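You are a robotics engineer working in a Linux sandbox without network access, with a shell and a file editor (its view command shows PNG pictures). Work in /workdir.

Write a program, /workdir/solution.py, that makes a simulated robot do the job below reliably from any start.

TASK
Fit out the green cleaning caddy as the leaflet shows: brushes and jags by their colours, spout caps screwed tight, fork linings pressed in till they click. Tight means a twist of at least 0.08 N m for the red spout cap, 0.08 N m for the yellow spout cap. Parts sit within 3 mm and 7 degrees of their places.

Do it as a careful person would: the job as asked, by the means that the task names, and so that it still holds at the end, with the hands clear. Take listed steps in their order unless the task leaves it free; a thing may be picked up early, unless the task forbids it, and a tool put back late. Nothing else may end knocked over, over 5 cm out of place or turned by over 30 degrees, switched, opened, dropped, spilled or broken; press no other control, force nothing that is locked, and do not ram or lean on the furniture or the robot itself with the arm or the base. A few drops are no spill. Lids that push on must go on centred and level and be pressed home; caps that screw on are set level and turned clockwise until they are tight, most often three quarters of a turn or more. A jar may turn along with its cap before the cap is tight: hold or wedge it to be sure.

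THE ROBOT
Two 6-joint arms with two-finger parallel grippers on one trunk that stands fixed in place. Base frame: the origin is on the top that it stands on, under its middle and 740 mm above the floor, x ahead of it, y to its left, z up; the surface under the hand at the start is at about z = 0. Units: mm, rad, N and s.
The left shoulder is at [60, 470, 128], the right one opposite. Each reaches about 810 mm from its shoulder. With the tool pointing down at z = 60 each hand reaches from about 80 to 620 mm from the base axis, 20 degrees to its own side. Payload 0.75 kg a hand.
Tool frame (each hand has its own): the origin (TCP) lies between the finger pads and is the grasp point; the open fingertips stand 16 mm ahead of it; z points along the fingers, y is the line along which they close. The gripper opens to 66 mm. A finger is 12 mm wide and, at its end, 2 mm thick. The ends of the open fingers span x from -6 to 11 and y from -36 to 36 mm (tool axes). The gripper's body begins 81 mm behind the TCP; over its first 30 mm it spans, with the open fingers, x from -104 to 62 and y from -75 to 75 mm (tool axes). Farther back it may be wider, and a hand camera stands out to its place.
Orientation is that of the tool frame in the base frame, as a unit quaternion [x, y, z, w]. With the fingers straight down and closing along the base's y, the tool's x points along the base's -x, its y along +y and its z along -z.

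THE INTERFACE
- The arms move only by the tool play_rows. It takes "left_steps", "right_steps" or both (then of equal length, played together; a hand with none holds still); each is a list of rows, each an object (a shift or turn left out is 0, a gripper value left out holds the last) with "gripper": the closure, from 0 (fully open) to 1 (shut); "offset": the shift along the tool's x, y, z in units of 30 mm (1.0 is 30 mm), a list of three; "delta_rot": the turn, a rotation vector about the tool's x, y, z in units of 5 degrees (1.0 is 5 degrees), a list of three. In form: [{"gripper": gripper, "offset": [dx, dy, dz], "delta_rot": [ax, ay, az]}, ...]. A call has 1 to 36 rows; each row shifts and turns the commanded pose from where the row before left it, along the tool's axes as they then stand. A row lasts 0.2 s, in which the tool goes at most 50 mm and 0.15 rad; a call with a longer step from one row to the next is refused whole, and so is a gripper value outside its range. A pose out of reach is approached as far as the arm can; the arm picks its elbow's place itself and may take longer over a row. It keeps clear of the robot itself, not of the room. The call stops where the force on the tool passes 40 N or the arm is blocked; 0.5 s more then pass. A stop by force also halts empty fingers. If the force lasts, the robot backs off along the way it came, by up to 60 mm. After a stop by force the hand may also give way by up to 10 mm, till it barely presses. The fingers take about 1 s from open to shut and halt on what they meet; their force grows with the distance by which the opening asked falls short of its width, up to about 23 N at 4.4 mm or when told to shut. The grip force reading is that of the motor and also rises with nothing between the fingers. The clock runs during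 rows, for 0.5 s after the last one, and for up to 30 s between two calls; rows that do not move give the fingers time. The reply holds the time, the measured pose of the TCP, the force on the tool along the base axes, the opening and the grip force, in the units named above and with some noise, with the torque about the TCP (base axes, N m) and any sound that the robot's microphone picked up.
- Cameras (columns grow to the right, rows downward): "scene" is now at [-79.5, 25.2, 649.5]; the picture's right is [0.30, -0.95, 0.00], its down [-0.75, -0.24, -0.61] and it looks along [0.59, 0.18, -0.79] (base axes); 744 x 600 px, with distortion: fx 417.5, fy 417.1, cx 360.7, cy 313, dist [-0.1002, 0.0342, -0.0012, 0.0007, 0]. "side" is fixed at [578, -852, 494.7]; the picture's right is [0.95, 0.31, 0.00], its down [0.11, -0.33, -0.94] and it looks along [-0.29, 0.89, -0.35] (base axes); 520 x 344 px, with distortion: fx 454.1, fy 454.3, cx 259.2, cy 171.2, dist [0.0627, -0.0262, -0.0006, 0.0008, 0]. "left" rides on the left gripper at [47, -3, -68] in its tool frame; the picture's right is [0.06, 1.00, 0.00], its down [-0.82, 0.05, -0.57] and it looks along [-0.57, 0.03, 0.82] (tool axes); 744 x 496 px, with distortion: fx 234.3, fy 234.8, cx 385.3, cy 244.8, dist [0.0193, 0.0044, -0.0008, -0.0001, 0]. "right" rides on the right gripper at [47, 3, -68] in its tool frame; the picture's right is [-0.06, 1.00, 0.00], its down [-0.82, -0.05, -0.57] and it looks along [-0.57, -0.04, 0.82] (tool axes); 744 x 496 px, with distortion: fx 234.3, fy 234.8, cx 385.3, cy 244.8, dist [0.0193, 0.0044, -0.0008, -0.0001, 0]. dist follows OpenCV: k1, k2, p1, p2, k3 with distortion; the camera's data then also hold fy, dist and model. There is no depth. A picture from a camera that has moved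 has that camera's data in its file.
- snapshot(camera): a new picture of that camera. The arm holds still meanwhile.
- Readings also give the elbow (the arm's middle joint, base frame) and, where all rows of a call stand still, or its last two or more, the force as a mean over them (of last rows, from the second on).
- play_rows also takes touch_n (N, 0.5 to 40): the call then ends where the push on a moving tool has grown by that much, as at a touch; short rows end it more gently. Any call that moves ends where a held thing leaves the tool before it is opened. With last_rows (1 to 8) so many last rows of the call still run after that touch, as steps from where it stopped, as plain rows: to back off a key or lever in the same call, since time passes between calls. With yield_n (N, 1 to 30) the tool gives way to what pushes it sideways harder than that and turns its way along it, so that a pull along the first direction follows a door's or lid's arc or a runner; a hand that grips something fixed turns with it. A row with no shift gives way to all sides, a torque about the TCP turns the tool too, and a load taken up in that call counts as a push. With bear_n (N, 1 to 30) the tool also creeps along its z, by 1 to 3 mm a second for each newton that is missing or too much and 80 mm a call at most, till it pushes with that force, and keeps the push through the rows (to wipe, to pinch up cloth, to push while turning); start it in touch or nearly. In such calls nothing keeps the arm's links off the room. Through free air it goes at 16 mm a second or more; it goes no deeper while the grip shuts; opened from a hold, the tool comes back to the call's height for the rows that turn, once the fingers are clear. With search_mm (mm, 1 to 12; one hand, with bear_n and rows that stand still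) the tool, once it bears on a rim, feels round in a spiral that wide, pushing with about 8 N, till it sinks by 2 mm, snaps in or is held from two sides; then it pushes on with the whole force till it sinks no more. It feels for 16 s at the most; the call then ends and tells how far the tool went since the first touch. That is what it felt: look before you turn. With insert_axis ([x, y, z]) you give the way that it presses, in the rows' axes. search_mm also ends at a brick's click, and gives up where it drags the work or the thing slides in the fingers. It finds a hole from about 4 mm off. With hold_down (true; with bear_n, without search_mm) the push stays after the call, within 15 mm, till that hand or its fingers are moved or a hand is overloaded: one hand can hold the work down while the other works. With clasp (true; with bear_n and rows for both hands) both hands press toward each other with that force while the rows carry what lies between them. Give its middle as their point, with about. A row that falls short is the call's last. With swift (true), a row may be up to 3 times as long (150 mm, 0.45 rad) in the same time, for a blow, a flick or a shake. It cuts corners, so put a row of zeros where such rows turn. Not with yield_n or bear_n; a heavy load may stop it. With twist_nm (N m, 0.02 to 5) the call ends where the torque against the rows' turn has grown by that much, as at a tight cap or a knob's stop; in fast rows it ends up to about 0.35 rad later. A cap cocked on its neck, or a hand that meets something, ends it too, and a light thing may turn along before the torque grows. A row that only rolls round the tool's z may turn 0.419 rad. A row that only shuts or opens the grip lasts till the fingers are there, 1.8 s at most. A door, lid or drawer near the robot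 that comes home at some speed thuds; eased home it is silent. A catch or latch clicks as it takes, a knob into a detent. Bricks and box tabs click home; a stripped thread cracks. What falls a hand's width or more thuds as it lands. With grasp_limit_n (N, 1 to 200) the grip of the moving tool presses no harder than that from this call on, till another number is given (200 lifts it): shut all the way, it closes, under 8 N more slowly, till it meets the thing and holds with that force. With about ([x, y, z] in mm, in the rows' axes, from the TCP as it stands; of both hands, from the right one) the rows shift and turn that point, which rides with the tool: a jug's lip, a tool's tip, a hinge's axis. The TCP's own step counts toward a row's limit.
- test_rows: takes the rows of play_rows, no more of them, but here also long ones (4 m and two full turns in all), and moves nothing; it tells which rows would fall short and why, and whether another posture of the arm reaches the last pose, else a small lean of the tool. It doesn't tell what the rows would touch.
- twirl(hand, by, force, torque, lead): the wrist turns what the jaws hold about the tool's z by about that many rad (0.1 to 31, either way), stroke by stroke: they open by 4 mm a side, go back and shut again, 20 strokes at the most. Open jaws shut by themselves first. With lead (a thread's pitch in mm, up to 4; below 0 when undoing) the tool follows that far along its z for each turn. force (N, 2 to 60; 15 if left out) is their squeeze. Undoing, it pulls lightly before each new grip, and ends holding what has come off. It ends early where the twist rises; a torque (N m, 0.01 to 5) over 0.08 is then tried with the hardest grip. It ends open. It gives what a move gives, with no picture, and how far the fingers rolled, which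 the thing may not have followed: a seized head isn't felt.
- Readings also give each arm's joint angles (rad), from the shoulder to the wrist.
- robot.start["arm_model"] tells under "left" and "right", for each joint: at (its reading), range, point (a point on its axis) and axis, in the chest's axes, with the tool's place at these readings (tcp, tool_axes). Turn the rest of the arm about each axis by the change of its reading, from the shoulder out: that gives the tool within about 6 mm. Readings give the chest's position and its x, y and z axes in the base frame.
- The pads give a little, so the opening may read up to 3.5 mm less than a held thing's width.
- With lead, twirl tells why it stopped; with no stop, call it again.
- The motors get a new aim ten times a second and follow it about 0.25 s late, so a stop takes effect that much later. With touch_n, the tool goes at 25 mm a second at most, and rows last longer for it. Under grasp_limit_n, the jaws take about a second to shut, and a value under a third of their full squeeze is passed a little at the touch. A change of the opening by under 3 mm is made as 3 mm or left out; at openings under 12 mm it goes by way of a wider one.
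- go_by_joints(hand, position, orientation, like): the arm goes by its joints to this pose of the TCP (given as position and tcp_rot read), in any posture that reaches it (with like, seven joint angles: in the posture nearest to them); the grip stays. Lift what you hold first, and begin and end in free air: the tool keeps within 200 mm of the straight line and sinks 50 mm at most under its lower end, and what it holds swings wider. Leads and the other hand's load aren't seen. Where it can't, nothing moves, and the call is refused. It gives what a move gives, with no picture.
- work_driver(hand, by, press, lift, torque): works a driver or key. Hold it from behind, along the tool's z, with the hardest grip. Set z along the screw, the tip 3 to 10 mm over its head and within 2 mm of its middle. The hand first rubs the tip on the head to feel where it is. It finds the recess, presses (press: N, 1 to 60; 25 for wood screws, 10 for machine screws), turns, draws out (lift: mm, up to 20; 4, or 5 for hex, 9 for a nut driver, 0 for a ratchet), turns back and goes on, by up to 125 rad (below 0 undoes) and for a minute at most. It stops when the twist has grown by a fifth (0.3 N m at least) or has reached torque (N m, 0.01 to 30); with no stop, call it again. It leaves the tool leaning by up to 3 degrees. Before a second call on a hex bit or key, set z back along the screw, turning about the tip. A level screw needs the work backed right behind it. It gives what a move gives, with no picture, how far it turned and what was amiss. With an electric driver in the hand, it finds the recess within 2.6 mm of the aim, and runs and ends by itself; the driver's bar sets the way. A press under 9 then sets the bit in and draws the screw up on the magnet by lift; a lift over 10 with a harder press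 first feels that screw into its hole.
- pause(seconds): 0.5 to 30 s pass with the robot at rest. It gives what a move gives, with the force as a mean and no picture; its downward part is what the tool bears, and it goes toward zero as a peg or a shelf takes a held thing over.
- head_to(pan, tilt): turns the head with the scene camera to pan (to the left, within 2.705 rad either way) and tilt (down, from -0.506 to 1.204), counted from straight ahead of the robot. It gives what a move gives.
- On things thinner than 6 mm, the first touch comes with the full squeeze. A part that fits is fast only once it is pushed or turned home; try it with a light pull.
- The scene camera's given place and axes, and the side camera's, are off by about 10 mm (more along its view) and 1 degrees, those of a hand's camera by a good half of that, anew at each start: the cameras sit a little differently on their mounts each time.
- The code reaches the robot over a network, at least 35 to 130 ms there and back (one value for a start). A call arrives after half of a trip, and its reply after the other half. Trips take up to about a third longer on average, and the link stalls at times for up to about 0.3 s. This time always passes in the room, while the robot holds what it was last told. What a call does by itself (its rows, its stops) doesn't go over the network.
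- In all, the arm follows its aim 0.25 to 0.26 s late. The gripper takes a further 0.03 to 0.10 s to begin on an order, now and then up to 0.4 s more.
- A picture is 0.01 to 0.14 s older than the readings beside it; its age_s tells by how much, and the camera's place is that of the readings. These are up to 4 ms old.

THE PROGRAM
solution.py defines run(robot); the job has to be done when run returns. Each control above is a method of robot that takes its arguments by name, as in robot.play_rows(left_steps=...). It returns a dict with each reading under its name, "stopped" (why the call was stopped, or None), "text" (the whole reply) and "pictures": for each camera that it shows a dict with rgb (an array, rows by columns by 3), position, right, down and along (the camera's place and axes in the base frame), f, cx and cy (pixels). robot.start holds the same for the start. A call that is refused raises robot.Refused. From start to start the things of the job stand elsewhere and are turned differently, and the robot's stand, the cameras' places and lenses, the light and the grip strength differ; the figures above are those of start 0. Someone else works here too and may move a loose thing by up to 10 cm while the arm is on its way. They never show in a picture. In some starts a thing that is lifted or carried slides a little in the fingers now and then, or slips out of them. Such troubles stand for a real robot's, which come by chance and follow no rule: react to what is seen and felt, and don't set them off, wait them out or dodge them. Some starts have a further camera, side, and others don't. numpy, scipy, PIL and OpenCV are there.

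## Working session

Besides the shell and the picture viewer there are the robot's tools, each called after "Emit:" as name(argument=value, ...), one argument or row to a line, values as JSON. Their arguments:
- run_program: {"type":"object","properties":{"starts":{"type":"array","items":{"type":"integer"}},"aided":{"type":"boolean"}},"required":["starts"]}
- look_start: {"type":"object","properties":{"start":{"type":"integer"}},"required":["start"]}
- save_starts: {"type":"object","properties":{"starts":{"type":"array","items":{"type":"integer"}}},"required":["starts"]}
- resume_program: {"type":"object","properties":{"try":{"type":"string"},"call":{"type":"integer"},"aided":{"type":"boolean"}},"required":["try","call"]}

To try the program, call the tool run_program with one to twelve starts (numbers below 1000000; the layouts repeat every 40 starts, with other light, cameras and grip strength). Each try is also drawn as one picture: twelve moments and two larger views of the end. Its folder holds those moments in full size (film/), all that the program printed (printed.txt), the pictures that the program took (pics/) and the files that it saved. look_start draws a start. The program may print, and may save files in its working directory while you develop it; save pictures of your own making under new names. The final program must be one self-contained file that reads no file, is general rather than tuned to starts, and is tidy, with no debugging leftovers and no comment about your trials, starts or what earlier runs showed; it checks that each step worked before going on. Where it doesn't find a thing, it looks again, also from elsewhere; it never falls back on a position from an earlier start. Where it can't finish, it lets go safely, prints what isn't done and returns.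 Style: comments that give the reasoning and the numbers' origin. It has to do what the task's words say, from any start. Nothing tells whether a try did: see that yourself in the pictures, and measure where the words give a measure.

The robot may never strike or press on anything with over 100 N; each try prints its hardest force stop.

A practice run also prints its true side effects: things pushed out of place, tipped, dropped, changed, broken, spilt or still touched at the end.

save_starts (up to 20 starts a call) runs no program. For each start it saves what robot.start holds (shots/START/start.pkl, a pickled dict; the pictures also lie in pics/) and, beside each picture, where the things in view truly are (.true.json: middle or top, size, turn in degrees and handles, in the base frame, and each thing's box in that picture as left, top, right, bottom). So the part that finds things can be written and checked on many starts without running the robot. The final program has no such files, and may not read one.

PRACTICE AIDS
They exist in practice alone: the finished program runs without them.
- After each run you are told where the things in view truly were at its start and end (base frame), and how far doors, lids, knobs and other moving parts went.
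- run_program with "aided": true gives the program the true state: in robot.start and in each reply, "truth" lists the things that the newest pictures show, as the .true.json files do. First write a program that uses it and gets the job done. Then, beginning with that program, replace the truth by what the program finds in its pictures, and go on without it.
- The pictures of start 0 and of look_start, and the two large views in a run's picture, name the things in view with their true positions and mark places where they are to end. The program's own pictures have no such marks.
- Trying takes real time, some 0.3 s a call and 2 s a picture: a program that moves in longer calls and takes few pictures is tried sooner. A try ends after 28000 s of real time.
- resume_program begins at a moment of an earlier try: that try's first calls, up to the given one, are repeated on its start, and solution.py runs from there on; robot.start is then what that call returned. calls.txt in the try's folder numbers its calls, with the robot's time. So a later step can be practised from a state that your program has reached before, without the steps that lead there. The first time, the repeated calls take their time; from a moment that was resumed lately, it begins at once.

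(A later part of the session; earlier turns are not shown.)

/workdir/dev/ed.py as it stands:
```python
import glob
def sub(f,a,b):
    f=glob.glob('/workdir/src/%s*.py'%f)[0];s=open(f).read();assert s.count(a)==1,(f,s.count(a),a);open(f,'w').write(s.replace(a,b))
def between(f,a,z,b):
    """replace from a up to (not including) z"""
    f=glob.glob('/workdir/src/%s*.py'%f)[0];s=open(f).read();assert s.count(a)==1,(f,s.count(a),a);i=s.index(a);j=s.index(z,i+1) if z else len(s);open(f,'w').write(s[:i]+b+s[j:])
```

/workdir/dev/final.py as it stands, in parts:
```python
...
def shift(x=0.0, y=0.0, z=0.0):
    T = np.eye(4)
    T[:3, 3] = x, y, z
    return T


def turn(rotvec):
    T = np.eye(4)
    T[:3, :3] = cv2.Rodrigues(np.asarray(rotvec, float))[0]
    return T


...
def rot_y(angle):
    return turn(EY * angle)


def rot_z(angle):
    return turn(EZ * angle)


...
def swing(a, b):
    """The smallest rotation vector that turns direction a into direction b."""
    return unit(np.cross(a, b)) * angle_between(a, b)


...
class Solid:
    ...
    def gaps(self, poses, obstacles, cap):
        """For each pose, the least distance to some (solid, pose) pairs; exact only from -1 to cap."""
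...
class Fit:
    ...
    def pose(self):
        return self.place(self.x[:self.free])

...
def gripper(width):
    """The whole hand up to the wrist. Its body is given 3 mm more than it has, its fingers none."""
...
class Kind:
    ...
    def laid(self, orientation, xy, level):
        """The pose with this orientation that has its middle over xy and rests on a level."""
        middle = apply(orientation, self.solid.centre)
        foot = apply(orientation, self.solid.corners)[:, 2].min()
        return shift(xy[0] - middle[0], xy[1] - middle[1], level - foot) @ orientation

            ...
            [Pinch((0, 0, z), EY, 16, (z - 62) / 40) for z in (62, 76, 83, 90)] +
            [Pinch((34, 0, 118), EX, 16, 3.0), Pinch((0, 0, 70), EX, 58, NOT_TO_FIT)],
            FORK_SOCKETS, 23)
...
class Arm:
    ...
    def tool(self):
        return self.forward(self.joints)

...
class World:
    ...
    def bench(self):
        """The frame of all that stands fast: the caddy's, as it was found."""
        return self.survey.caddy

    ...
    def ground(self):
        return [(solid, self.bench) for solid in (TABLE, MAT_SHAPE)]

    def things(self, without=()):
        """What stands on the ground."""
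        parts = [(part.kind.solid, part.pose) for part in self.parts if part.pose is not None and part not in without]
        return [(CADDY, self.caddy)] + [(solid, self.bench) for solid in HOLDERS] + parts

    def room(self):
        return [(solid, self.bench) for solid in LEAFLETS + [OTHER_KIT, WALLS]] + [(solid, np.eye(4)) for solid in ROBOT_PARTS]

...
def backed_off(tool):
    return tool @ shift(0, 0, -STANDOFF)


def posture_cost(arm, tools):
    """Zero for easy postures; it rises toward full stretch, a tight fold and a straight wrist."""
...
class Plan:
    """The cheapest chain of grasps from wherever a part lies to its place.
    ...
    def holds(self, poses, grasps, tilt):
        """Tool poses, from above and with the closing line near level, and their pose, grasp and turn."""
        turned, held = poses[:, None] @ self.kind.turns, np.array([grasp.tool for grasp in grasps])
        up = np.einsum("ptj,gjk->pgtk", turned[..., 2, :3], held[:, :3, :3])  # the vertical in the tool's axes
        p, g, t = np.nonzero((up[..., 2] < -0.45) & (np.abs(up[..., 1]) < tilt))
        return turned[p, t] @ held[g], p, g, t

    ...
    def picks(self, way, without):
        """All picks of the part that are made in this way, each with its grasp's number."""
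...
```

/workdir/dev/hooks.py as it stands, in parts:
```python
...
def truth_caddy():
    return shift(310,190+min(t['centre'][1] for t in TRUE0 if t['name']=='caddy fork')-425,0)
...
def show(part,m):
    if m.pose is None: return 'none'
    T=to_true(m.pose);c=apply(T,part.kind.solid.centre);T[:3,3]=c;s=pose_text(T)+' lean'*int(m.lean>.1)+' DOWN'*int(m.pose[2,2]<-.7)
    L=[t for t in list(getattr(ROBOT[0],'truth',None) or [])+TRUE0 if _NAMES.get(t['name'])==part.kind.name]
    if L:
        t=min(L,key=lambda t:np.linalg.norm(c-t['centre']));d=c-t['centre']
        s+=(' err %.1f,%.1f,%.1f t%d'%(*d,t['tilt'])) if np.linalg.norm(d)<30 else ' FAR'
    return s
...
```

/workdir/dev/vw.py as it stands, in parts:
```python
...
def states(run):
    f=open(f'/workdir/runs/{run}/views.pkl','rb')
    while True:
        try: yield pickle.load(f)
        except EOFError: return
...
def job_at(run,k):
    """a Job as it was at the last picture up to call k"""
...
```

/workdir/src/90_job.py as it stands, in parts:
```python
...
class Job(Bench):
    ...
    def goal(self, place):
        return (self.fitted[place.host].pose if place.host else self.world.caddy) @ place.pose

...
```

```bash
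cd /workdir/dev; cat vw.py p6.py; cat ../src/45_models.py
```

```text
from viz import *
import types,rec,pickle,core
KINDS={p.kind.name:p.kind for p in leaflet()}
def states(run):
    f=open(f'/workdir/runs/{run}/views.pkl','rb')
    while True:
        try: yield pickle.load(f)
        except EOFError: return
def views(run,test=lambda d:True):
    A={h:types.SimpleNamespace(hand=h) for h in HANDS};D={d['k']:d for d in states(run) if test(d)}
    for k,(n,a,r) in enumerate(rec.records(run)):
        if k not in D: continue
        d=D[k];v=View(rec.decode(r)['pictures'][d['hand']])
        v.__dict__.update(d);v.arm=A[d['hand']];v.blockers=[(fingers(round(v.width)),inv(v.mount))];v.run=run;v.state=d
        yield v
def pose_in(v,name):
    if v.held==name: return v.tool@v.grip
    L=[P for n,P,_ in v.parts if n==name and P is not None]
    return min(L,key=lambda P:np.linalg.norm(P[:3,3]-v.tool[:3,3])) if L else None
def others(v,name=None):
    P0=pose_in(v,name) if name else None
    return [(KINDS[n].solid,P) for n,P,_ in v.parts if P is not None and P is not P0]+([(KINDS[v.held].solid,v.tool@v.grip)] if v.held and v.held!=name else [])
def job_at(run,k):
    """a Job as it was at the last picture up to call k"""
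    import live
    S=list(states(run));d=([d for d in S if d['k']<=k] or S[:1])[-1];r=rec.Replay(run);r.n=d['k'];r.truth=d['truth'];core.ROBOT[0]=r;core.load_truth(int(run.split('start')[1]))
    job=core.Job(r);S=core.Survey(job.arms,d['first']);S.x=d['x'];S.adopt(S.x);W=job.world=core.World(S,list(core.leaflet()));W.surveyed=True
    PL={p.name:p for p in W.places}
    for p,(n,P,pl) in zip(W.parts,d['parts']):
        p.pose=P;p.place=PL.get(pl)
    for h,a in d['arms'].items():
        A=job.arms[h];A.q,A.mount,A.width,A.grip,A.taken,A.trim=a['q'],a['mount'],a['width'],a['grip'],a['taken'],a['trim']
        A.held=None if a['held'] is None else W.parts[a['held']];A.pinch=a['pinch'] and core.Pinch(*a['pinch'])
    job.PL=PL
    return job
def view_at(job,run,k):
    v=next(views(run,lambda d:d['k']==k));v.arm=job.arms[v.hand];return job.world.prepare(v)
"""p6.py mode n kinds... : share of random poses with no pick"""
from core import *
import sys,types,rec,time,c5,cv2,pickle
mode,N=sys.argv[1],int(sys.argv[2]);rng=np.random.default_rng(int(os.environ.get('SEED',0)))
A={h:Arm(rec.Replay('016_start40'),h) for h in HANDS}
def setup(name,y0):
    W=World(types.SimpleNamespace(caddy=shift(310,y0,0),arms=A),list(leaflet()));W.surveyed=True;done={}
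    for pl,p in zip(W.places,W.parts):
        goal=(done[pl.host].pose if pl.host else W.caddy)@pl.pose
        if pl.kind.name==name: break
        p.pose,p.place=goal,pl;done[pl.name]=p
    used=[]
    for q in W.parts:
        if q is not p and q.pose is None and q.kind.sockets:
            f=next(f for f in q.kind.sockets[::-1] if f not in used);used.append(f);q.pose=W.bench@shift(*f)
    return W,p,pl,goal
if __name__=='__main__':
  out=[]
  for name in sys.argv[3:]:
    res=[];t0=time.time()
    while len(res)<N:
        if mode=='start':
            a=list(c5.R[name].values())[rng.integers(len(c5.R[name]))];xy=np.array(a[:2])+rng.uniform(-30,30,2);y0=a[4]
        else: xy=rng.uniform((-200,-420),(190,420));y0=rng.choice([140,190,190,240,290])
        W,p,pl,goal=setup(name,y0);k=p.kind
        rests=[r for r in k.rests if mode!='start' or ((abs(r[2,2])<.7)==(a[3]>45) and r[2,2]>-.7 and (k is not LINING or abs(r[2,0])<.5))]
        O=rot_z(rng.uniform(0,7))@rests[rng.integers(len(rests))];P=k.laid(O,xy+(310,y0),0)
        lv=W.level(apply(P,k.solid.corners)[:,:2])
        if lv.min()<-1 or np.ptp(lv)>.5 or lv.max()>(MAT+1 if mode=='start' else DECK+1): continue
        P=raised(P,lv.max());gap=k.solid.gaps(raised(P,1)[None],W.things()[lv.max()>MAT+1 and 1 or 0:]+W.room(),30)[0]
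        if gap<(7 if mode=='start' else 1): continue
        p.pose=P;plan=Plan(W,A,p);way=next((i for i,way in enumerate(WAYS) for _ in plan.picks(way,())),None)
        res.append((name,xy,y0,P,gap,way is not None,way))
    bad=[r for r in res if not r[5]];out+=res
    print(name,'no pick %d/%d'%(len(bad),N),np.bincount([r[6] for r in res if r[5]]),'%.1fs each'%((time.time()-t0)/N),[(*map(int,r[1]),int(r[2]),'z%.1f'%r[3][2,2],'g%d'%r[4]) for r in bad][:9],flush=True)
  pickle.dump(out,open('p6_%s_%d.pkl'%(mode,os.getpid()),'wb'))
# ======================================================================================
# The shapes of the job, fitted to close pictures from the hand cameras. A part's origin is
# the middle of its foot and its z points up when it is in its place.
# ======================================================================================

MAT = 12.0  # the mat's top over the table
DECK = 42.0  # the caddy's deck over the table
END_TOP, PIN_TOP = 62.1, 62.5  # the tops of the caddy's two end blocks and of the guide's pin


def caddy_shape():
    """The caddy in its own frame: origin on the table under its middle, y along it, label at -x."""
    pieces = [box((-72, 72), (-150, 150), (MAT, DECK), "green"), lathe([(2.7, DECK), (2.7, PIN_TOP)], "pale", (42, 45), 12)]
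    marks = [rectangle((-32, 75), (57.2, 106.2), DECK), rectangle((-30, -102), (35.2, 35.2), DECK),
             rectangle((38, -40), (45.2, 45.2), DECK), ring(25.6, DECK, (-36, -28), 48), ring(4.4, DECK, (42, 105), 16)]
    for side in (1, -1):
        pieces.append(box((-74.6, 74.6), (145.2 * side, 178.6 * side), (MAT, END_TOP), "green", bevel=2.5))
        pieces.append(box((71.7 * side, 74.9 * side), (-150, 150), (MAT, 48.9), "green"))
        marks.append(rectangle((0, 162 * side), (70.8, 16.8), END_TOP))
    return Solid(pieces, [Mark(points, EZ) for points in marks], rounded=True)


def block_shape():
    bands = (("blue", -52.5, -17.5), ("yellow", -17.5, 17.5), ("red", 17.5, 52.5))
    marks = [Mark(ring(2.75, 40, (x, y), 12), EZ) for x in (-15, 15) for y in (-35, 0, 35)]
    for y in (-17.5, 17.5):
        marks += [Mark([(-28, y, z), (28, y, z)], EZ * (z - 20)) for z in (0, 40)]
        marks += [Mark([(x, y, 0), (x, y, 40)], EX * x) for x in (-28, 28)]
    return Solid([box((-28, 28), ys, (0, 40), colour) for colour, *ys in bands], marks)


def tin_shape():
    return Solid([lathe([(25, 0), (25, 22)], "pale", sides=36), lathe([(25.1, 22), (25.1, 30)], "blue", sides=36)],
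                 [Mark(ring(19.5, 30, sides=36), EZ, "pale")] +
                 [Mark(ring(25.1, 22, sides=36)[[k - 1, k]], rot_z((k - 0.5) * np.pi / 18)[:3, 0]) for k in range(36)])


def guide_shape():
    return Solid([lathe([(8.85, 0), (9.45, 4), (9.85, 11.9), (4.55, 30)], "brass")],
                 [Mark(ring(3.1, 30, sides=16), EZ, "black"), Mark(ring(3.1, 0, sides=16), -EZ, "black")])


def bottle_shape(colour, half, shoulder, top, label_half, bands):
    """A square bottle with the same bands (colour, from, to) on all four sides."""
    marks = [Mark(ring(7.8, top), EZ)]
    for quarter in range(4):
        R = rot_z(quarter * np.pi / 2)
        for band, low, high in bands:
            corners = [(half, -label_half, low), (half, label_half, low), (half, label_half, high), (half, -label_half, high)]
            marks.append(Mark(apply(R, corners), R[:3, 0], band))
    return Solid([box((-half, half), (-half, half), (0, shoulder), colour, bevel=3.2),
                  lathe([(9.7, shoulder - 1), (9.7, top)], colour)], marks, rounded=True)


def cap_shape(colour):
    return Solid([lathe([(13.45, 0), (13.45, 17.4)], colour), lathe([(7, 17.4), (3.9, 23)], colour, sides=16),
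                  lathe([(3.9, 23), (1.95, 40)], colour, sides=12)], [Mark(ring(11, 0), -EZ)])


def rod_shape(colour, neck, neck_top, head, head_top, tip, metal):
    """A jag or a brush: a stem, a coloured collar, a neck and a head."""
    return Solid([lathe([(2.3, 0), (2.3, 14)], "brass", sides=12), lathe([(4.5, 14), (4.5, 25.7)], colour, sides=16),
                  lathe([(neck, 25.7), (neck, neck_top)], "brass", sides=8),
                  lathe([(head, neck_top), (head, head_top), (0.5, tip)], metal, sides=16)], spacing=1.5)


def handle_shape():
    return Solid([lathe([(3.9, 0), (3.9, 21.2)], "brass", sides=12), lathe([(7.9, 21.2), (8.9, 29.6), (8.4, 41)], "walnut"),
                  lathe([(8.4, 41), (12, 62), (12, 97), (8, 110)], "walnut")])


def fork_shape():
    def plate(*corners):
        return prism([(side * x, z) for x, z in corners for side in (1, -1)], (-8, 8), "black")
    horns = [box((25.9 * side, 42 * side), (-8, 8), (107.7, 140), "black") for side in (1, -1)]
    return Solid([plate((35, 0), (35, 45.5), (26.9, 70)), plate((26.9, 70), (42, 100), (42, 107.7))] + horns)


def lining_shape():
    pieces = []
    for side in (1, -1):
        half = [(0, 8.4), (25.3 * side, 8.4), (25.3 * side, 43.4), (19.7 * side, 43.4), (0, 19.1)]
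        pieces += [prism(half, (-12.5, 12.5), "orange"), box((-25.3, 25.3), (9.5 * side, 12.5 * side), (0, 8.4), "orange")]
    return Solid(pieces)


def leaflet_shape(ys):
    return Solid([prism([(198, 0), (204, 0), (367, 266), (361, 266)], ys)])


CADDY = caddy_shape()
# What stands fast round the caddy, in the caddy's frame: what things may rest on, and the rest.
TABLE = Solid([box((-420, 440), (-1300, 432), (-60, 0))])
MAT_SHAPE = Solid([box((-113.4, 194), (-429, 428), (-60, MAT))])
RACK_SOCKETS = [(145, y, 18.5) for y in range(-140, 141, 56)]  # where the foot of a part in a holder stands
FORK_SOCKETS, HANDLE_SOCKET = [(135, 235, 15), (135, 305, 15)], (100, -395, 16)
HOLDERS = [Solid([box((134, 156), (-160, 160), (0, 31.5))]), Solid([box((87, 114), (-408.5, -382), (0, 38))]),
           Solid([box((x - 44.5, x + 44.5), (y - 16, y + 16), (0, 38)) for x, y, _ in FORK_SOCKETS])]
LEAFLETS = [leaflet_shape((-215, 215)), leaflet_shape((-1100, -620))]
OTHER_KIT = Solid([box((-120, 200), (-1200, -442), (0, MAT)), box((-110, 190), (-1200, -477), (MAT, 110))])
WALLS = Solid([box((-700, 600), (453, 600), (-50, 900)), box((495, 600), (-1300, 600), (-50, 900))])
UNSEEN = Solid([box((-330, 440), (-470, 432), (0, 100)), box((85, 185), (217, 323), (0, 160)), box((81, 120), (-414, -376), (0, 130))])
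# The robot's own head post and the feet of its arms, in the base frame, and the berth that test_rows gives those feet.
ROBOT_PARTS = [Solid([lathe([(55, 0), (55, 100)], sides=12),
                      Piece(np.vstack([ring(28, 100, sides=12), ring(28, 700, (-90, 0), 12)]))])]
ROBOT_PARTS += [Solid([lathe([(108, 0), (108, 22)], at=shoulder[:2], sides=12), lathe([(88, 22), (66, 180)], at=shoulder[:2], sides=12)])
                for shoulder in SHOULDER.values()]
BERTH = Solid([lathe([(130, 0), (130, 80)], sides=12), lathe([(68, 80), (68, 200)], sides=12)])
```

```bash
cd /workdir; cat src/40_hand.py src/50_arms.py; cat dev/live.py dev/core.py
```

```text
# ======================================================================================
# The gripper's shape, measured in the hand cameras' pictures (tool frame)
# ======================================================================================

FULL_OPENING = 66.0


class Setback(Exception):
    """A step did not come off; the job looks again and has another go at it."""


def finger_lines(width):
    """Stretches of the fingers' outline as their own camera sees it, y counted out from the pad."""
    stretches = [((14.56, 15.5, -15), (8.38, 1.8, 16), -0.45, 0.93), ((8.04, 0, 16.08), (-1.56, 0, 16.19), 0.15, 0.85),
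                 ((-1.56, 0, 16.19), (-21.69, 5.56, -40), 0.05, 1.1), ((-8.89, 19.85, -30), (-0.15, 9.75, -5), -0.2, 0.2),
                 ((3.11, 1.87, -5), (10.19, 6.34, -43.7), 0.65, 0.93)]
    marks = []
    for side in (1, -1):
        for a, b, *ends in stretches:
            points = np.add(a, np.outer(ends[::side], np.subtract(b, a))) + (0, width / 2, 0)
            marks.append(Mark(points * (1, side, 1), (0.57, 0, -0.82)))
    return Solid([box((0, 1), (0, 1), (-300, -299))], marks, spacing=1.0)


@functools.lru_cache(maxsize=None)
def fingers(width):
    """Both fingers, a little generous, for what they hide in a picture."""
    blade = [(9, 0, 17), (-2, 0, 17), (9, 2.5, 17), (-2, 2.5, 17), (22, 25, -45), (26, 5, -45), (-24, 5, -45), (-22, 25, -45)]
    root = list(itertools.product((-26, 30), (5, 32), (-40, -66)))
    return Solid([Piece(np.add(corners, (0, width / 2, 0)) * (1, side, 1))
                  for corners in (blade, root) for side in (1, -1)], spacing=50)


@functools.lru_cache(maxsize=None)
def gripper(width):
    """The whole hand up to the wrist. Its body is given 3 mm more than it has, its fingers none."""
    blade = [(8.5, 0, 16), (-2, 0, 16), (8.5, 2.3, 16), (-2, 2.3, 16), (23, 27, -45), (29, 6, -45), (-24, 6, -45), (-21, 27, -45)]
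    root = list(itertools.product((-24, 29), (6, 28), (-45, -70)))
    jaws = [Piece(np.add(corners, (0, width / 2, 0)) * (1, side, 1)) for corners in (blade, root) for side in (1, -1)]
    rail, motor = box((-24, 28), (-78, 78), (-67, -103)), box((-60, 25), (-23, 23), (-82, -165))
    cameras = [box((25, 66), (-10, 10), (-66, -95)), box((-115, -57), (-28, 28), (-89, -141))]
    return Solid(jaws + [rail, motor, box((-40, 40), (-40, 40), (-150, -240))] + cameras)
# ======================================================================================
# One arm: its readings, its moves and its camera
# ======================================================================================


STANDOFF = 45.0  # the fingers come at a part, and leave it, along their own axis from this far


def pose_of(position, quaternion):
    T = shift(*position)
    T[:3, :3] = Rotation.from_quat(quaternion).as_matrix()
    return T


def eased(count):
    """Fractions of a move, row by row, that start and end gently."""
    speeds = np.minimum(np.minimum(np.arange(count), np.arange(count)[::-1]) + 1.0, 3)
    return np.cumsum(speeds) / speeds.sum()


class Arm:
    """Poses and joint angles handed to an Arm are true ones: it allows for the errors of its readings."""

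    ROW_MM, ROW_RAD = 44.0, 0.13  # within a row's limits, with room for the lead
    MOST_ROWS = 36

    def __init__(self, robot, hand):
        self.robot, self.hand = robot, hand
        self.set_errors(np.zeros(14))
        self.bias = np.zeros(6)  # the lead that this arm has turned out to need beyond lead()
        self.held, self.pinch = None, None  # the part in the fingers, and how they have it
        self.grip = self.taken = None  # its pose in the tool's frame: as last seen, and as it was taken or last slid
        self.strained = False  # the part has been pushed since it was taken
        self.adrift = True  # the motors' aim is not known exactly
        self.sounds = ""  # what the microphone has picked up during this arm's calls
        self.barred = []  # joint angles that the robot has refused, or that no way led to
        self.trail = []  # the stops of its last route
        self.read(robot.start)
        self.aim = forward(hand, self.q)
        self.told_mount = inv(self.aim) @ View(robot.start["pictures"][hand]).camera
        self.mount, self.mounted = self.told_mount, False

    def read(self, reply):
        """Takes the readings; the pose's digits sharpen the joint angles, which come in mrad."""
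        self.reply = reply
        q = np.delete(reply[self.hand + "_joint angles"], 2) * JOINT_SIGNS[self.hand]
        told = pose_of(reply[self.hand + "_position"], reply[self.hand + "_tcp_rot"])
        weight = 0.0003 / np.array([0.08] * 3 + [0.0006] * 3)
        J = jacobian(self.hand, q) * weight[:, None]
        self.q = q + np.linalg.solve(J.T @ J + np.eye(6), J.T @ (difference(told, forward(self.hand, q)) * weight))
        self.width = reply[self.hand + "_grip_width"]
        self.force = np.array(reply[self.hand + "_contact_force"])

    def set_errors(self, errors):
        """The joints' zero errors, the shift and tilt of the arm's foot, and the shift of its hand."""
        foot = shift(*SHOULDER[self.hand])
        self.offset, self.base, self.tip = errors[:6], foot @ step(np.r_[errors[6:11], 0]) @ inv(foot), shift(*errors[11:])
        self.trim = np.eye(4)  # what is left of the errors in the posture of the latest picture

    def forward(self, joints):
        return self.base @ forward(self.hand, joints) @ self.tip @ self.trim

    def inverse(self, tool):
        return inverse(self.hand, inv(self.base) @ tool @ inv(self.tip @ self.trim))

    @property
    def joints(self):
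        return self.q + self.offset

    @property
    def tool(self):
        return self.forward(self.joints)

    def camera(self, q):
        return self.forward(q + self.offset) @ self.mount

    def call(self, control, **arguments):
        reply = getattr(self.robot, control)(**arguments)
        self.read(reply)
        self.sounds += reply.get("heard") or ""
        if reply["stopped"] or "out of reach" in reply["text"]:
            self.aim, self.adrift = forward(self.hand, self.q), True  # a stop leaves the arm aiming about where it is
        return reply

    def rows(self, rows, **options):
        return self.call("play_rows", **{self.hand + "_steps": rows}, **options)

    def play(self, aims, still=0, **options):
        """Takes the motors' aim through these poses; returns the last reply."""
        rows, passed, start = [], [], self.aim
        for aim in aims:
            v = unstep(inv(self.aim) @ aim)
            count = int(max(np.linalg.norm(v[:3]) / 49, np.linalg.norm(v[3:]) / 0.148)) + 1
            for k in range(count):
                row = unstep(inv(step(v * k / count)) @ step(v * (k + 1) / count))
                rows.append({"offset": (row[:3] / 30).tolist(), "delta_rot": (row[3:] / (5 * DEG)).tolist()})
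            passed += [aim] * count
            self.aim = aim
        passed += [self.aim] * still
        rows += [{} for _ in range(still)]
        for first in range(0, len(rows), self.MOST_ROWS):
            batch = rows[first:first + self.MOST_ROWS]
            # A row that falls short would put all later rows off course, so longer moves are tested first.
            verdict = self.robot.test_rows(**{self.hand + "_steps": batch})["text"] if len(batch) > 4 else ""
            if "fall short" in verdict:
                note("SHORT", verdict)  # DEV
                self.barred.append(inverse(self.hand, passed[first + int(re.search(r"row (\d+)", verdict).group(1)) - 1]) + self.offset)
                self.aim, self.adrift = passed[first - 1] if first else start, True
                raise Setback("the arm can't go that way")
            reply = self.rows(batch, **options)
            if reply["stopped"]:
                break
        return reply

    def follow(self, path, learn=0.4, **options):
        """Moves through true joint angles, one set a row, and takes a share of its miss into the bias."""
        aims, last, heading = [], self.joints, np.zeros(6)
        for q in path:
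            heading = np.clip(heading + (q - last) / 0.002, -1, 1)
            aims.append(forward(self.hand, q - self.offset + lead(q, heading) + self.bias))
            last = q
        reply = self.play(aims, **options)
        if not reply["stopped"]:
            self.bias = np.clip(self.bias + learn * np.clip(last - self.joints, -0.012, 0.012), -0.03, 0.03)
        return reply

    def paced(self, path, row_mm):
        """Joint angles row by row along a finely given path."""
        tools = forward(self.hand, path)
        turned = np.einsum("nij,nij->n", tools[1:, :3, :3], tools[:-1, :3, :3])
        cost = np.maximum(np.linalg.norm(np.diff(tools[:, :3, 3], axis=0), axis=1) / row_mm,
                          np.arccos(np.clip((turned - 1) / 2, -1, 1)) / (self.ROW_RAD * min(1, row_mm / 15)))
        run = np.r_[0, np.cumsum(cost + 1e-9)]
        count = int(np.ceil(run[-1] + min(2, run[-1])))
        return np.array([np.interp(eased(count) * run[-1], run, joint) for joint in path.T]).T

    def line(self, target, row_mm=20.0, **options):
        """Moves the tool straight to a pose."""
        if self.adrift:
            self.anchor()
        here = self.tool
        way = difference(target, here)
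        path = self.inverse(np.array([nudged(here, way * s) for s in np.linspace(0, 1, 25)]))
        if np.isnan(path).any():
            raise Setback("a pose is out of reach")
        return self.follow(self.paced(path, row_mm), **options)

    def travel(self, stops):
        """Moves through sets of joint angles, easing off at each."""
        self.trail = stops
        legs = [self.paced(np.linspace(a, b, 30), self.ROW_MM) for a, b in zip(stops, stops[1:])]
        return self.follow(np.vstack(legs))

    def settle(self, target, within=1.0, point=(0, 0, 0), tries=4):
        """Repeats a short move until a point of the tool has come that close to where it belongs."""
        for _ in range(tries):
            if np.linalg.norm(apply(self.tool, point) - apply(target, point)) < within:
                return
            self.follow([self.inverse(target)], still=1)

    def approach(self, target, touch_n):
        """Moves straight to a pose among other things, gently, with a pause to correct the aim."""
        way = difference(target, self.tool)
        reply = self.line(nudged(target, -way * 8 / max(8, np.linalg.norm(way[:3]))), 5, touch_n=touch_n)
        return reply if reply["stopped"] else self.line(target, 3, touch_n=touch_n)

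    def withdraw(self, start):
        """Backs off along the fingers from about this pose, as far as the joints allow."""
        tools = np.array([start @ shift(0, 0, -back) for back in np.linspace(STANDOFF, 0, 6)])
        self.line(tools[in_range(self.hand, self.inverse(tools), 0.02).argmax()], 10)

    def wipe(self, tools):
        """Moves through poses, one a row, whatever stands in the way: the soft joints give about 1 mm for each newton."""
        path = self.inverse(np.array(tools))
        if np.isnan(path).any():
            raise Setback("a pose is out of reach")
        self.follow(path, learn=0)

    def yielding(self, point):
        """How a point of the tool gives way for each mm that a push from below lifts it."""
        levers = np.array([apply(self.forward(self.joints + change), point) for change in np.eye(6) / 1000]) - apply(self.tool, point)
        way = levers.T @ (levers[:, 2] / JOINT_STIFFNESS)
        return way / way[2]

    def press(self, force, **options):
        """Bears straight down, whichever way the tool leans."""
        reply = self.rows([{}] * 6, bear_n=force, insert_axis=(-self.tool[2, :3]).tolist(), **options)
        self.adrift = True
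        return reply

    def anchor(self):
        """Has the arm stay where it is, pushing on nothing. Rows only add to the aim, so it drifts after stops."""
        self.aim, self.adrift = forward(self.hand, self.q + lead(self.q, 0) + self.bias), False
        self.call("go_by_joints", hand=self.hand, position=self.aim[:3, 3].tolist(),
                  orientation=Rotation.from_matrix(self.aim[:3, :3]).as_quat().tolist(),
                  like=np.insert(self.q * JOINT_SIGNS[self.hand], 2, 0).tolist())

    def open_to(self, width, **options):
        return self.rows([{"gripper": float(np.clip(1 - width / FULL_OPENING, 0, 1))}], **options)

    def look(self):
        """A picture from the hand's camera, placed where that camera truly is."""
        view = View(self.robot.snapshot(camera=self.hand)["pictures"][self.hand])
        q = inverse(self.hand, view.camera @ inv(self.told_mount))
        if np.abs(q - self.q).max() < 0.05:
            self.q = q  # the picture's pose is newer and finer than the last readings
        self.trim = np.eye(4)
        view.arm, view.q, view.camera = self, self.q, self.camera(self.q)
        view.blockers = [(fingers(round(self.width)), inv(self.mount))]
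        return view

    def calibrate_mount(self, view):
        """Finds how the camera sits on the hand from the outline of the open fingers."""
        solid = finger_lines(FULL_OPENING)
        view.camera, view.blockers = self.told_mount, []
        outline = Outline(view, solid, np.eye(4), limit=80)
        brightness = np.log(cv2.GaussianBlur(view.rgb.astype(np.float32).mean(2), (0, 0), 1.5) + 10)
        points, best = apply(inv(view.camera), outline.points), np.zeros(3)
        for pitch, count in (((2, 2, 3), 8), ((0.7, 0.7, 1), 3)):
            grid = best + np.array(list(itertools.product(range(-count, count + 1), repeat=3))) * pitch
            uv = view.pixels(points - grid[:, None])
            inner, outer = (view.sample(uv + side * outline.across, brightness) for side in (4, -4))
            best = grid[np.clip(inner - outer, -0.7, 0.7).mean(1).argmin()]  # dark inside, light outside
        view.camera = camera = view.camera @ shift(*best)
        fit = Fit([view], solid, lambda x: camera @ step(x) @ inv(camera), [3] * 3 + [0.01] * 3, reaches=(8, 6, 4, 3))
        note("mount", "%.2f" % fit.support, unstep(inv(self.told_mount) @ inv(fit.pose) @ camera))  # DEV
        if fit.support > 0.55:
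            self.mount, self.mounted = inv(fit.pose) @ camera, True
        view.camera, view.blockers = self.tool @ self.mount, [(fingers(round(self.width)), inv(self.mount))]
from core import *
import core,rec,os,re,traceback
exec(open('/workdir/dev/hooks.py').read(),core.__dict__)
def go(robot,start):
    core.ROBOT[0]=robot;core.load_truth(start);core.START[0]=start
    try: core.run(robot)
    except Exception as e:
        robot.note('CRASH',traceback.format_exc());print('CRASH',repr(e)[:100])
def live(robot):
    core.LIVE[0]=True
    go(rec.Rec(robot),int(re.search(r'start(\d+)',os.getcwd()).group(1)))
VIEWS={}
def replay(run,upto=10**9,quiet=False):
    r=rec.Replay(run,upto);r.quiet=quiet;core.ROBOT[0]=r;core.START[0]=int(re.search(r"start(\d+)",run).group(1));core.load_truth(core.START[0]);job=core.Job(r)
    VIEWS.clear();look=core.Arm.look
    def spy(self):
        v=look(self);VIEWS[r.n]=v;return v
    core.Arm.look=spy
    try: job.run()
    except r.End: pass
    except core.Setback as e: print('Setback',e)
    finally: core.Arm.look=look
    return job
"""Loads the source modules into one namespace."""
import os
os.environ.setdefault('OPENBLAS_NUM_THREADS','1')
import glob as _g
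for _f in sorted(_g.glob('/workdir/src/*.py')):
    exec(compile(open(_f).read(),_f,'exec'))
np.set_printoptions(precision=2,suppress=True,linewidth=170)
```

```bash
cd /workdir/dev; cat > q1.py <<'E'
from vw import *
import sys,core
for run in sys.argv[1:]:
    S=list(states(run))
    d=next(d for d in S if any(n=='fork' and P is not None and abs(P[2,2])<.5 for n,P,_ in d['parts']))
    job=job_at(run,d['k']);W=job.world
    p=next(p for p in W.parts if p.kind.name=='fork' and p.pose is not None and abs(p.pose[2,2])<.5)
    pl=job.PL['left fork']
    plan=core.Plan(W,job.arms,p,pl,job.goal(pl))
    print(run,d['k'],'picks',[len(list(plan.picks(w,()))) for w in core.WAYS])
    poses,values,onward=plan.parking
    print(' parking',len(poses),np.isfinite(values).sum(),[np.isfinite(onward[h]).sum() for h in onward], 'togoal',np.isfinite(plan.to_goal).sum())
    G=p.kind.grasps
    for w in core.WAYS[:3]:
        for k,pk in plan.picks(w,()):
            print('   ',k,G[k].pinch.point,pk.arm.hand,'%.1f'%pk.cost,onward[pk.arm.hand][k],G[k].tool[:3,2].round(2))
E
python3 q1.py 024_start48 024_start49 024_start50 024_start51 2>&1 | head -80
```

```text
Traceback (most recent call last):
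  File "/workdir/dev/q1.py", line 5, in <module>
    d=next(d for d in S if any(n=='fork' and P is not None and abs(P[2,2])<.5 for n,P,_ in d['parts']))
StopIteration
```

```bash
cd /workdir/dev; grep -h "detect fork 0.[6-9].*t[789]" ../runs/024_start49/log.txt ../runs/024_start50/log.txt | awk 'NR%10==1'; cat > q1.py <<'E'
from vw import *
import sys,core
for run,xy,az in (('024_start48',(340.6,519.6),19),('024_start49',(338,438),-13),('024_start50',(352,535),22)):
    S=list(states(run))
    d=next(d for d in S if any(n=='fork' and P is None for n,P,_ in d['parts']) and not d['held'])
    job=job_at(run,d['k']);W=job.world
    p=next(p for p in W.parts if p.kind.name=='fork' and p.pose is None)
    T=W.bench@inv(core.truth_caddy())
    p.pose=T@p.kind.laid(rot_z((az+90)*DEG)@FLAT,xy,12);print(core.show(p,core.Match(1,p.pose,0,0)))
    pl=job.PL['left fork']
    plan=core.Plan(W,job.arms,p,pl,job.goal(pl))
    print(run,d['k'],'picks',[len(list(plan.picks(w,()))) for w in core.WAYS])
    poses,values,onward=plan.parking
    print(' parking',len(poses),np.isfinite(values).sum(),[np.isfinite(onward[h]).sum() for h in onward], 'togoal',np.isfinite(plan.to_goal).sum())
    G=p.kind.grasps
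    for w in core.WAYS[:2]:
        for k,pk in plan.picks(w,()):
            print('   ',k,G[k].pinch.point,pk.arm.hand,'%.1f'%pk.cost,onward[pk.arm.hand][k],G[k].tool[:3,2].round(2))
E
python3 q1.py 2>&1 | head -80
```

```text
  99  124.5    17   detect fork 0.73 (337.7,437.8,20.0 t89.6 a-10 y-129.4) err -0.3,-0.2,0.0 t90
 199  247.0    44   detect fork 0.74 (338.2,438.0,19.8 t89.6 a-10 y-131.5) err 0.2,-0.0,-0.2 t90
 108  135.8    22   detect fork 0.77 (352.4,534.2,19.3 t89.9 a30 y-151.2) err 0.4,-0.8,-0.7 t90
 203  247.3    41   detect fork 0.80 (349.8,534.7,19.6 t89.8 a29 y-63.5) err -2.2,-0.3,-0.4 t90
(340.6,519.6,20.0 t90.0 a18 y109.0) err -0.4,-1.4,0.0 t90
024_start48 95 picks [0, 0, 0, 0, 0, 0, 0, 0, 0, 0]
 parking 190 125 [np.int64(37), np.int64(35)] togoal 27
(338.0,438.0,20.0 t90.0 a-12 y77.0) err 0.0,0.0,0.0 t90
024_start49 96 picks [0, 0, 0, 0, 0, 0, 0, 0, 0, 0]
 parking 164 113 [np.int64(37), np.int64(37)] togoal 28
(352.0,535.0,20.0 t90.0 a22 y112.0) err 0.0,0.0,0.0 t90
024_start50 97 picks [0, 0, 0, 0, 0, 0, 0, 0, 0, 0]
 parking 187 130 [np.int64(37), np.int64(37)] togoal 27
```

```bash
cd /workdir/dev; cat >> q1.py <<'E'
    tools,_,g,_=plan.holds(p.pose[None],G,.75)
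    arm=job.arms['left']
    for t,k in zip(tools,g):
        op=min(66,G[k].pinch.width+9)
        print(G[k].pinch.point,t[:3,2].round(2),t[:3,0].round(2),'post %.1f'%core.posture_cost(arm,t[None])[0],'ground %.1f'%gripper(op).gaps(t[None],W.ground(),12)[0],'things %.1f'%gripper(op).gaps(t[None],W.things([p])+W.room(),12)[0],'back %.1f'%gripper(op).gaps(core.backed_off(t)[None],W.things([p])+W.room(),12)[0])
    break
E
python3 q1.py 2>&1 | head -80
```

```text
(340.6,519.6,20.0 t90.0 a18 y109.0) err -0.4,-1.4,0.0 t90
024_start48 95 picks [0, 0, 0, 0, 0, 0, 0, 0, 0, 0]
 parking 190 125 [np.int64(37), np.int64(35)] togoal 27
(34, 0, 118) [-0.82 -0.27 -0.5 ] [ 0.47  0.16 -0.87] post inf ground -8.6 things -8.0 back -3.3
(34, 0, 118) [-0.67 -0.22 -0.71] [ 0.67  0.22 -0.71] post inf ground -0.1 things -9.0 back -28.0
(34, 0, 118) [-0.47 -0.16 -0.87] [ 0.82  0.27 -0.5 ] post inf ground 0.1 things -10.1 back -12.7
(34, 0, 118) [-0.25 -0.08 -0.97] [ 0.92  0.3  -0.26] post 0.0 ground 0.8 things -10.8 back -1.3
(34, 0, 118) [-0.25 -0.08 -0.97] [-0.92 -0.3   0.26] post 0.0 ground 0.9 things -3.4 back -17.1
(34, 0, 118) [-0.47 -0.16 -0.87] [-0.82 -0.27  0.5 ] post 0.0 ground 0.3 things -9.1 back -1.4
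(34, 0, 118) [-0.67 -0.22 -0.71] [-0.67 -0.22  0.71] post 0.0 ground 0.2 things -13.3 back -4.2
(34, 0, 118) [-0.82 -0.27 -0.5 ] [-0.47 -0.16  0.87] post 0.0 ground -32.7 things -13.7 back -4.0
```

```bash
cd /workdir/dev; python3 - <<'E'
from ed import *
sub('47','Pinch((0, 0, 70), EX, 58, NOT_TO_FIT)','Pinch((0, 0, 68), EX, 58.5, NOT_TO_FIT)')
E
python3 q1.py 2>&1 | head -40; python3 p6.py drop 150 fork; grep -h "SETBACK\|twirl\|straighten\|TEST\|=====" ../runs/024_start4[0245]/log.txt ../runs/024_start113/log.txt | cut -c1-150
```

```text
(340.6,519.6,20.0 t90.0 a18 y109.0) err -0.4,-1.4,0.0 t90
024_start48 95 picks [0, 0, 0, 0, 0, 0, 0, 0, 0, 0]
 parking 190 125 [np.int64(37), np.int64(35)] togoal 27
(34, 0, 118) [-0.82 -0.27 -0.5 ] [ 0.47  0.16 -0.87] post inf ground -8.6 things -8.0 back -3.3
(34, 0, 118) [-0.67 -0.22 -0.71] [ 0.67  0.22 -0.71] post inf ground -0.1 things -9.0 back -28.0
(34, 0, 118) [-0.47 -0.16 -0.87] [ 0.82  0.27 -0.5 ] post inf ground 0.1 things -10.1 back -12.7
(34, 0, 118) [-0.25 -0.08 -0.97] [ 0.92  0.3  -0.26] post 0.0 ground 0.8 things -10.8 back -1.3
(34, 0, 118) [-0.25 -0.08 -0.97] [-0.92 -0.3   0.26] post 0.0 ground 0.9 things -3.4 back -17.1
(34, 0, 118) [-0.47 -0.16 -0.87] [-0.82 -0.27  0.5 ] post 0.0 ground 0.3 things -9.1 back -1.4
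(34, 0, 118) [-0.67 -0.22 -0.71] [-0.67 -0.22  0.71] post 0.0 ground 0.2 things -13.3 back -4.2
(34, 0, 118) [-0.82 -0.27 -0.5 ] [-0.47 -0.16  0.87] post 0.0 ground -32.7 things -13.7 back -4.0
fork no pick 8/150 [137   3   0   0   2] 0.0s each [(-38, 277, 140, 'z0.0', 'g20'), (7, 286, 290, 'z0.0', 'g30'), (21, 335, 290, 'z0.0', 'g30'), (-193, 53, 140, 'z0.0', 'g30'), (-180, -196, 240, 'z0.0', 'g30'), (-175, 49, 140, 'z0.0', 'g30'), (-8, 270, 290, 'z0.0', 'g19'), (3, -252, 190, 'z0.0', 'g1')]
  79  106.1    23 ===== solvent bottle
 117  153.8    27 ===== oil bottle
 186  233.3    36 ===== red cap
 222  280.9    42 SETBACK the red cap does not sit in its place
 241  328.6    42   twirl 4.99 3 [-0.3 0.5 -2.8 | -0.2 -0.3 -105.1] [0.02, 0.08, 0.03] 61.9 
 249  360.0    43   twirl 4.99 3 [0.9 -2.2 -0.0 | -0.3 0.3 -105.1] [0.03, 0.04, 0.01] 41.3 
 257  404.9 STOP twirl the twist at the wrist rose to the torque asked for
 257  404.9    43   twirl 3.11 4 [0.4 -1.0 -1.8 | -0.5 -0.2 -3.0] [-0.07, -0.03, 0.0] 60.9 
 262  408.7    43   straighten [-0.72  0.19 -2.81]
 274  421.9    43 ===== yellow cap
 313  494.6    48   twirl 4.99 3 [0.6 0.5 -2.0 | -0.0 -0.1 -105.0] [0.04, -0.02, -0.02] 60.5 
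 319  524.3    48   twirl 4.99 3 [-1.0 2.1 -2.7 | -0.2 0.2 -105.7] [-0.09, -0.09, 0.02] 41.0 
 326  575.9 STOP twirl the twist at the wrist rose to the torque asked for
 326  575.9    48   twirl 2.72 5 [-0.4 -0.0 -2.9 | -0.5 -0.0 14.5] [0.13, 0.02, 0.01] 61.0 
  74   82.5    14 ===== solvent bottle
 112  137.4    19 ===== oil bottle
 150  181.8    23 ===== red cap
 210  263.7    30 TEST lifts the bottle
 218  276.6    30 SETBACK a pose is out of reach
 233  296.0    31 ===== solvent bottle
 273  348.1    34 ===== red cap
 281  377.0    34   twirl 4.99 3 [-0.4 -2.6 -2.9 | 0.6 0.4 -105.7] [0.06, 0.07, 0.01] 41.2 
 286  410.1    34   twirl 4.99 3 [-0.4 -3.9 -5.2 | 0.2 -1.5 -108.0] [0.11, 0.06, -0.03] 61.6 
 291  445.1 STOP twirl the twist at the wrist rose to the torque asked for
 291  445.1    35   twirl 2.90 4 [0.5 -0.9 1.0 | 0.6 0.4 2.4] [-0.06, -0.02, -0.02] 41.4 
 296  448.9    35 ===== yellow cap
 365  556.7    45   twirl 4.99 3 [-0.9 -0.6 -1.2 | -0.2 0.6 -105.4] [0.02, 0.01, 0.0] 41.2 
 370  584.6    45   twirl 4.99 3 [-1.4 -0.3 -2.2 | -0.3 0.4 -105.4] [0.11, -0.02, -0.03] 40.7 
 378  622.0 STOP twirl the twist at the wrist rose to the torque asked for
 378  622.0    45   twirl 2.72 4 [-1.7 -2.1 -1.9 | -1.0 -0.3 -54.2] [0.08, 0.02, -0.01] 41.4 
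  74   79.8    15 ===== solvent bottle
 142  178.2    23 ===== oil bottle
 210  259.6    32 ===== red cap
 284  377.4    41   twirl 4.99 3 [-0.8 -1.3 -7.2 | -0.1 -1.1 -105.1] [0.0, -0.05, -0.02] 61.1 
 288  404.6    41   twirl 4.99 3 [0.8 -2.1 0.0 | -0.3 -0.2 -105.1] [0.09, 0.08, -0.03] 40.3 
 294  439.9 STOP twirl the twist at the wrist rose to the torque asked for
 294  439.9    41   twirl 2.93 4 [0.2 -0.2 -3.7 | -0.7 -0.2 0.7] [-0.01, -0.08, -0.02] 40.6 
 302  458.6 STOP twirl the twist at the wrist rose to the torque asked for
 302  458.6    41   twirl 0.21 2 [-0.3 -0.6 -0.5 | 0.0 -0.1 -16.8] [0.02, -0.02, 0.0] 40.3 
 311  484.7    42   twirl -4.99 3 [-1.3 -0.8 2.3 | 0.6 -0.0 105.3] [0.05, 0.01, 0.0] 41.2 
 315  510.8    42   twirl -4.99 3 [-1.5 2.1 1.8 | 0.6 -0.3 105.2] [-0.09, -0.11, -0.02] 40.6 
 320  537.8    42   twirl -4.99 3 [-2.4 2.0 -1.0 | 0.3 -0.5 105.8] [0.02, 0.06, -0.05] 40.9 
 327  567.2    42   twirl -4.99 3 [-0.3 -1.1 1.6 | 0.4 -0.3 105.5] [0.03, -0.04, 0.0] 40.9 
 331  570.9    42 SETBACK the red cap does not get tight
 376  644.5    43   twirl 4.99 3 [-0.1 0.2 -1.4 | -0.1 1.0 -105.1] [-0.01, -0.08, 0.01] 61.1 
 381  677.6    43   twirl 4.99 3 [-0.8 1.3 -5.0 | 0.0 -0.3 -105.0] [-0.05, -0.07, -0.01] 60.7 
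 385  710.1 STOP twirl the twist at the wrist rose to the torque asked for
 385  710.1    43   twirl 2.72 4 [0.4 -0.5 1.2 | 0.2 0.2 11.9] [0.02, -0.04, -0.01] 41.2 
 390  713.8    43 ===== yellow cap
 460  822.5    50   twirl 4.99 3 [-2.7 5.8 -1.8 | -0.2 0.5 -105.2] [-0.11, -0.01, 0.02] 41.2 
 466  851.2    50   twirl 4.99 3 [-2.4 6.3 -2.4 | -0.7 0.4 -105.3] [-0.09, -0.01, 0.0] 40.6 
 474  887.6 STOP twirl the twist at the wrist rose to the torque asked for
 474  887.6    50   twirl 3.04 4 [-0.3 1.0 -2.8 | -0.3 0.2 3.3] [-0.03, 0.02, -0.02] 41.2 
  74   84.2    17 ===== solvent bottle
 111  138.8    21 ===== oil bottle
 148  183.5    25 ===== red cap
 216  265.2    31 TEST lifts the bottle
 223  274.1    31 SETBACK a pose is out of reach
 238  294.0    32 ===== solvent bottle
 330  481.8   100 SETBACK the solvent bottle can't be found
 355  526.8   117 SETBACK the solvent bottle is no longer where it was
 364  541.9   122 SETBACK the solvent bottle is no longer where it was
 446  727.0   210 SETBACK the solvent bottle can't be found
 454  746.2   214 SETBACK the solvent bottle is no longer where it was
 529  843.6   225 ===== red cap
 538  872.5   225   twirl 4.99 3 [-3.3 0.3 -2.2 | -0.5 -0.4 -106.1] [0.07, 0.07, 0.01] 41.0 
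 543  900.0   225   twirl 4.99 3 [-0.3 -0.8 -0.9 | -0.2 -0.0 -105.6] [0.07, 0.09, 0.03] 41.2 
 551  952.2 STOP twirl the twist at the wrist rose to the torque asked for
 551  952.2   225   twirl 3.19 5 [-0.6 -0.0 -3.1 | 0.3 0.9 40.7] [-0.04, -0.03, 0.0] 61.2 
 556  956.0   225 ===== yellow cap
 596 1025.3   229   twirl 4.99 3 [-0.7 0.6 -3.1 | -0.3 -0.2 -106.1] [-0.06, -0.06, -0.01] 40.8 
 601 1052.8   229   twirl 4.99 3 [0.9 1.0 -1.3 | -0.4 -0.1 -105.0] [-0.07, -0.07, 0.01] 40.8 
 606 1086.8 STOP twirl the twist at the wrist rose to the torque asked for
 606 1086.8   229   twirl 3.04 4 [-1.1 -0.2 -2.5 | -0.4 0.2 1.5] [0.14, 0.01, 0.01] 41.2 
  74   91.7    13 ===== solvent bottle
 136  177.7    18 ===== oil bottle
 205  256.6    24 ===== red cap
 271  352.6    33   twirl 4.99 3 [0.7 -1.7 -3.5 | 0.3 0.9 -105.0] [-0.07, 0.02, 0.01] 39.8 
 275  379.5    33   twirl 4.99 3 [-0.0 1.8 -1.4 | 0.0 -0.4 -104.8] [-0.08, -0.02, 0.04] 41.4 
 280  414.9 STOP twirl the twist at the wrist rose to the torque asked for
 280  414.9    33   twirl 3.09 4 [1.3 -0.6 -0.8 | -0.5 -0.2 4.0] [0.05, 0.09, 0.03] 41.4 
 285  418.7    33 ===== yellow cap
 327  494.3    38   twirl 4.99 3 [2.4 -0.5 -2.4 | 0.1 0.3 -105.3] [0.07, 0.01, 0.01] 40.7 
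 332  522.6    38   twirl 4.99 3 [0.3 -0.9 -1.2 | -0.3 -0.2 -105.8] [-0.01, -0.05, -0.04] 40.9 
 337  556.8 STOP twirl the twist at the wrist rose to the torque asked for
 337  556.8    38   twirl 2.88 4 [-0.0 0.9 -2.3 | -0.9 0.1 13.1] [0.0, -0.07, -0.02] 41.4 
```

```bash
cd /workdir/dev; cat > q2.py <<'E'
from core import *
for z in (66,68,69,70):
  for w in (58,60,62):
    pinch=Pinch((0,0,z),EX,w,6);across=turn(swing(EY,pinch.axis))@DOWN
    tools=np.array([shift(*pinch.point)@across@rot_y(lean)@inv(shift(*pinch.pad)) for lean in np.arange(2,11)*15*DEG])
    print(z,w,gripper(w+4).gaps(tools,[(FORK.solid,np.eye(4))],5))
print(collections.Counter(g.pinch.point for g in FORK.grasps))
E
python3 q2.py
```

```text
66 58 [-7.87 -5.04 -2.   -1.44 -0.15 -0.87 -1.45 -2.53 -2.05]
66 60 [-6.88 -4.33 -1.18 -0.51  0.8   0.05 -0.53 -1.54 -1.06]
66 62 [-5.88 -3.61 -0.36  0.41  1.75  0.98  0.4  -0.54 -0.06]
68 58 [-8.04 -5.78 -2.83 -2.15 -0.67 -0.17 -0.85 -2.4  -1.88]
68 60 [-7.05 -5.07 -2.01 -1.22  0.26  0.76  0.08 -1.4  -0.89]
68 62 [-6.05 -4.35 -1.18 -0.3   1.19  1.68  1.01 -0.41  0.11]
69 58 [-8.13 -6.15 -3.24 -2.5  -1.04  0.18 -0.54 -2.33 -1.8 ]
69 60 [-7.13 -5.43 -2.42 -1.58 -0.12  1.11  0.38 -1.33 -0.8 ]
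69 62 [-6.14 -4.72 -1.6  -0.65  0.81  2.03  1.31 -0.34  0.19]
70 58 [-8.21 -6.52 -3.65 -2.86 -1.42  0.53 -0.24 -2.26 -1.71]
70 60 [-7.22 -5.8  -2.83 -1.93 -0.5   1.46  0.69 -1.26 -0.72]
70 62 [-6.22 -5.09 -2.01 -1.01  0.43  2.36  1.61 -0.27  0.28]
Counter({(0, 0, 83): 17, (0, 0, 62): 16, (0, 0, 90): 16, (0, 0, 76): 15, (34, 0, 118): 11})
```

```bash
cd /workdir/runs; ls -d 019* 02[0-3]* | wc -l; cat 019*/log.txt 02[0-3]*/log.txt | grep SETBACK | sed 's/.*SETBACK //' | sort | uniq -c | sort -rn | head -60; grep -c "slipped out" 019*/log.txt 02[0-3]*/log.txt | grep -v ":0"
```

```text
46
     24 the red cap can't be gripped where it lies
     10 the solvent bottle can't be gripped where it lies
      9 the solvent bottle can't be found
      7 the red cap does not sit in its place
      7 the fingers did not close on the brass guide as they should
      7 the arm can't go that way
      6 the red cap does not go in
      6 the fingers did not get round the blue brush
      5 the red cap is no longer where it was
      4 the yellow cap does not sit in its place
      4 the yellow cap does not go in
      4 the brass guide does not sit in its place
      3 the yellow cap has moved
      3 the red cap has moved
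      3 the red cap does not get tight
      3 the fingers did not get round the red cap
      3 the fingers did not get round the oil bottle
      2 there is no clear way
      2 the tip block slipped out of the fingers
      2 the right lining does not sit in its place
      2 the fork lining is no longer where it was
      2 the fingers did not get round the solvent bottle
      2 the fingers did not get round the brass guide
      2 the brass guide does not go in
      2 the blue jag can't be gripped where it lies
      1 the yellow jag does not show between the fingers
      1 the yellow cap is no longer where it was
      1 the yellow cap does not get tight
      1 the yellow brush does not go in
      1 the solvent bottle is no longer where it was
      1 the solvent bottle has moved
      1 the solvent bottle does not sit in its place
      1 the red jag does not go in
      1 the red jag can't be gripped where it lies
      1 the red brush is no longer where it was
      1 the patch tin slipped out of the fingers
      1 the patch tin is no longer where it was
      1 the patch tin does not sit in its place
      1 the fork lining slipped out of the fingers
      1 the fork has moved
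      1 the fork can't be gripped where it lies
      1 the fingers did not get round the yellow cap
      1 the fingers did not get round the red jag
      1 the fingers did not get round the red brush
      1 the fingers did not get round the patch tin
      1 the fingers did not close on the yellow cap as they should
      1 the brass guide slipped out of the fingers
      1 the brass guide is no longer where it was
      1 the brass guide can't be gripped where it lies
      1 the blue jag does not go in
      1 the blue brush slipped out of the fingers
021_start50/log.txt:1
021_start68/log.txt:1
022_start58/log.txt:1
023_start110/log.txt:2
023_start54/log.txt:1
```

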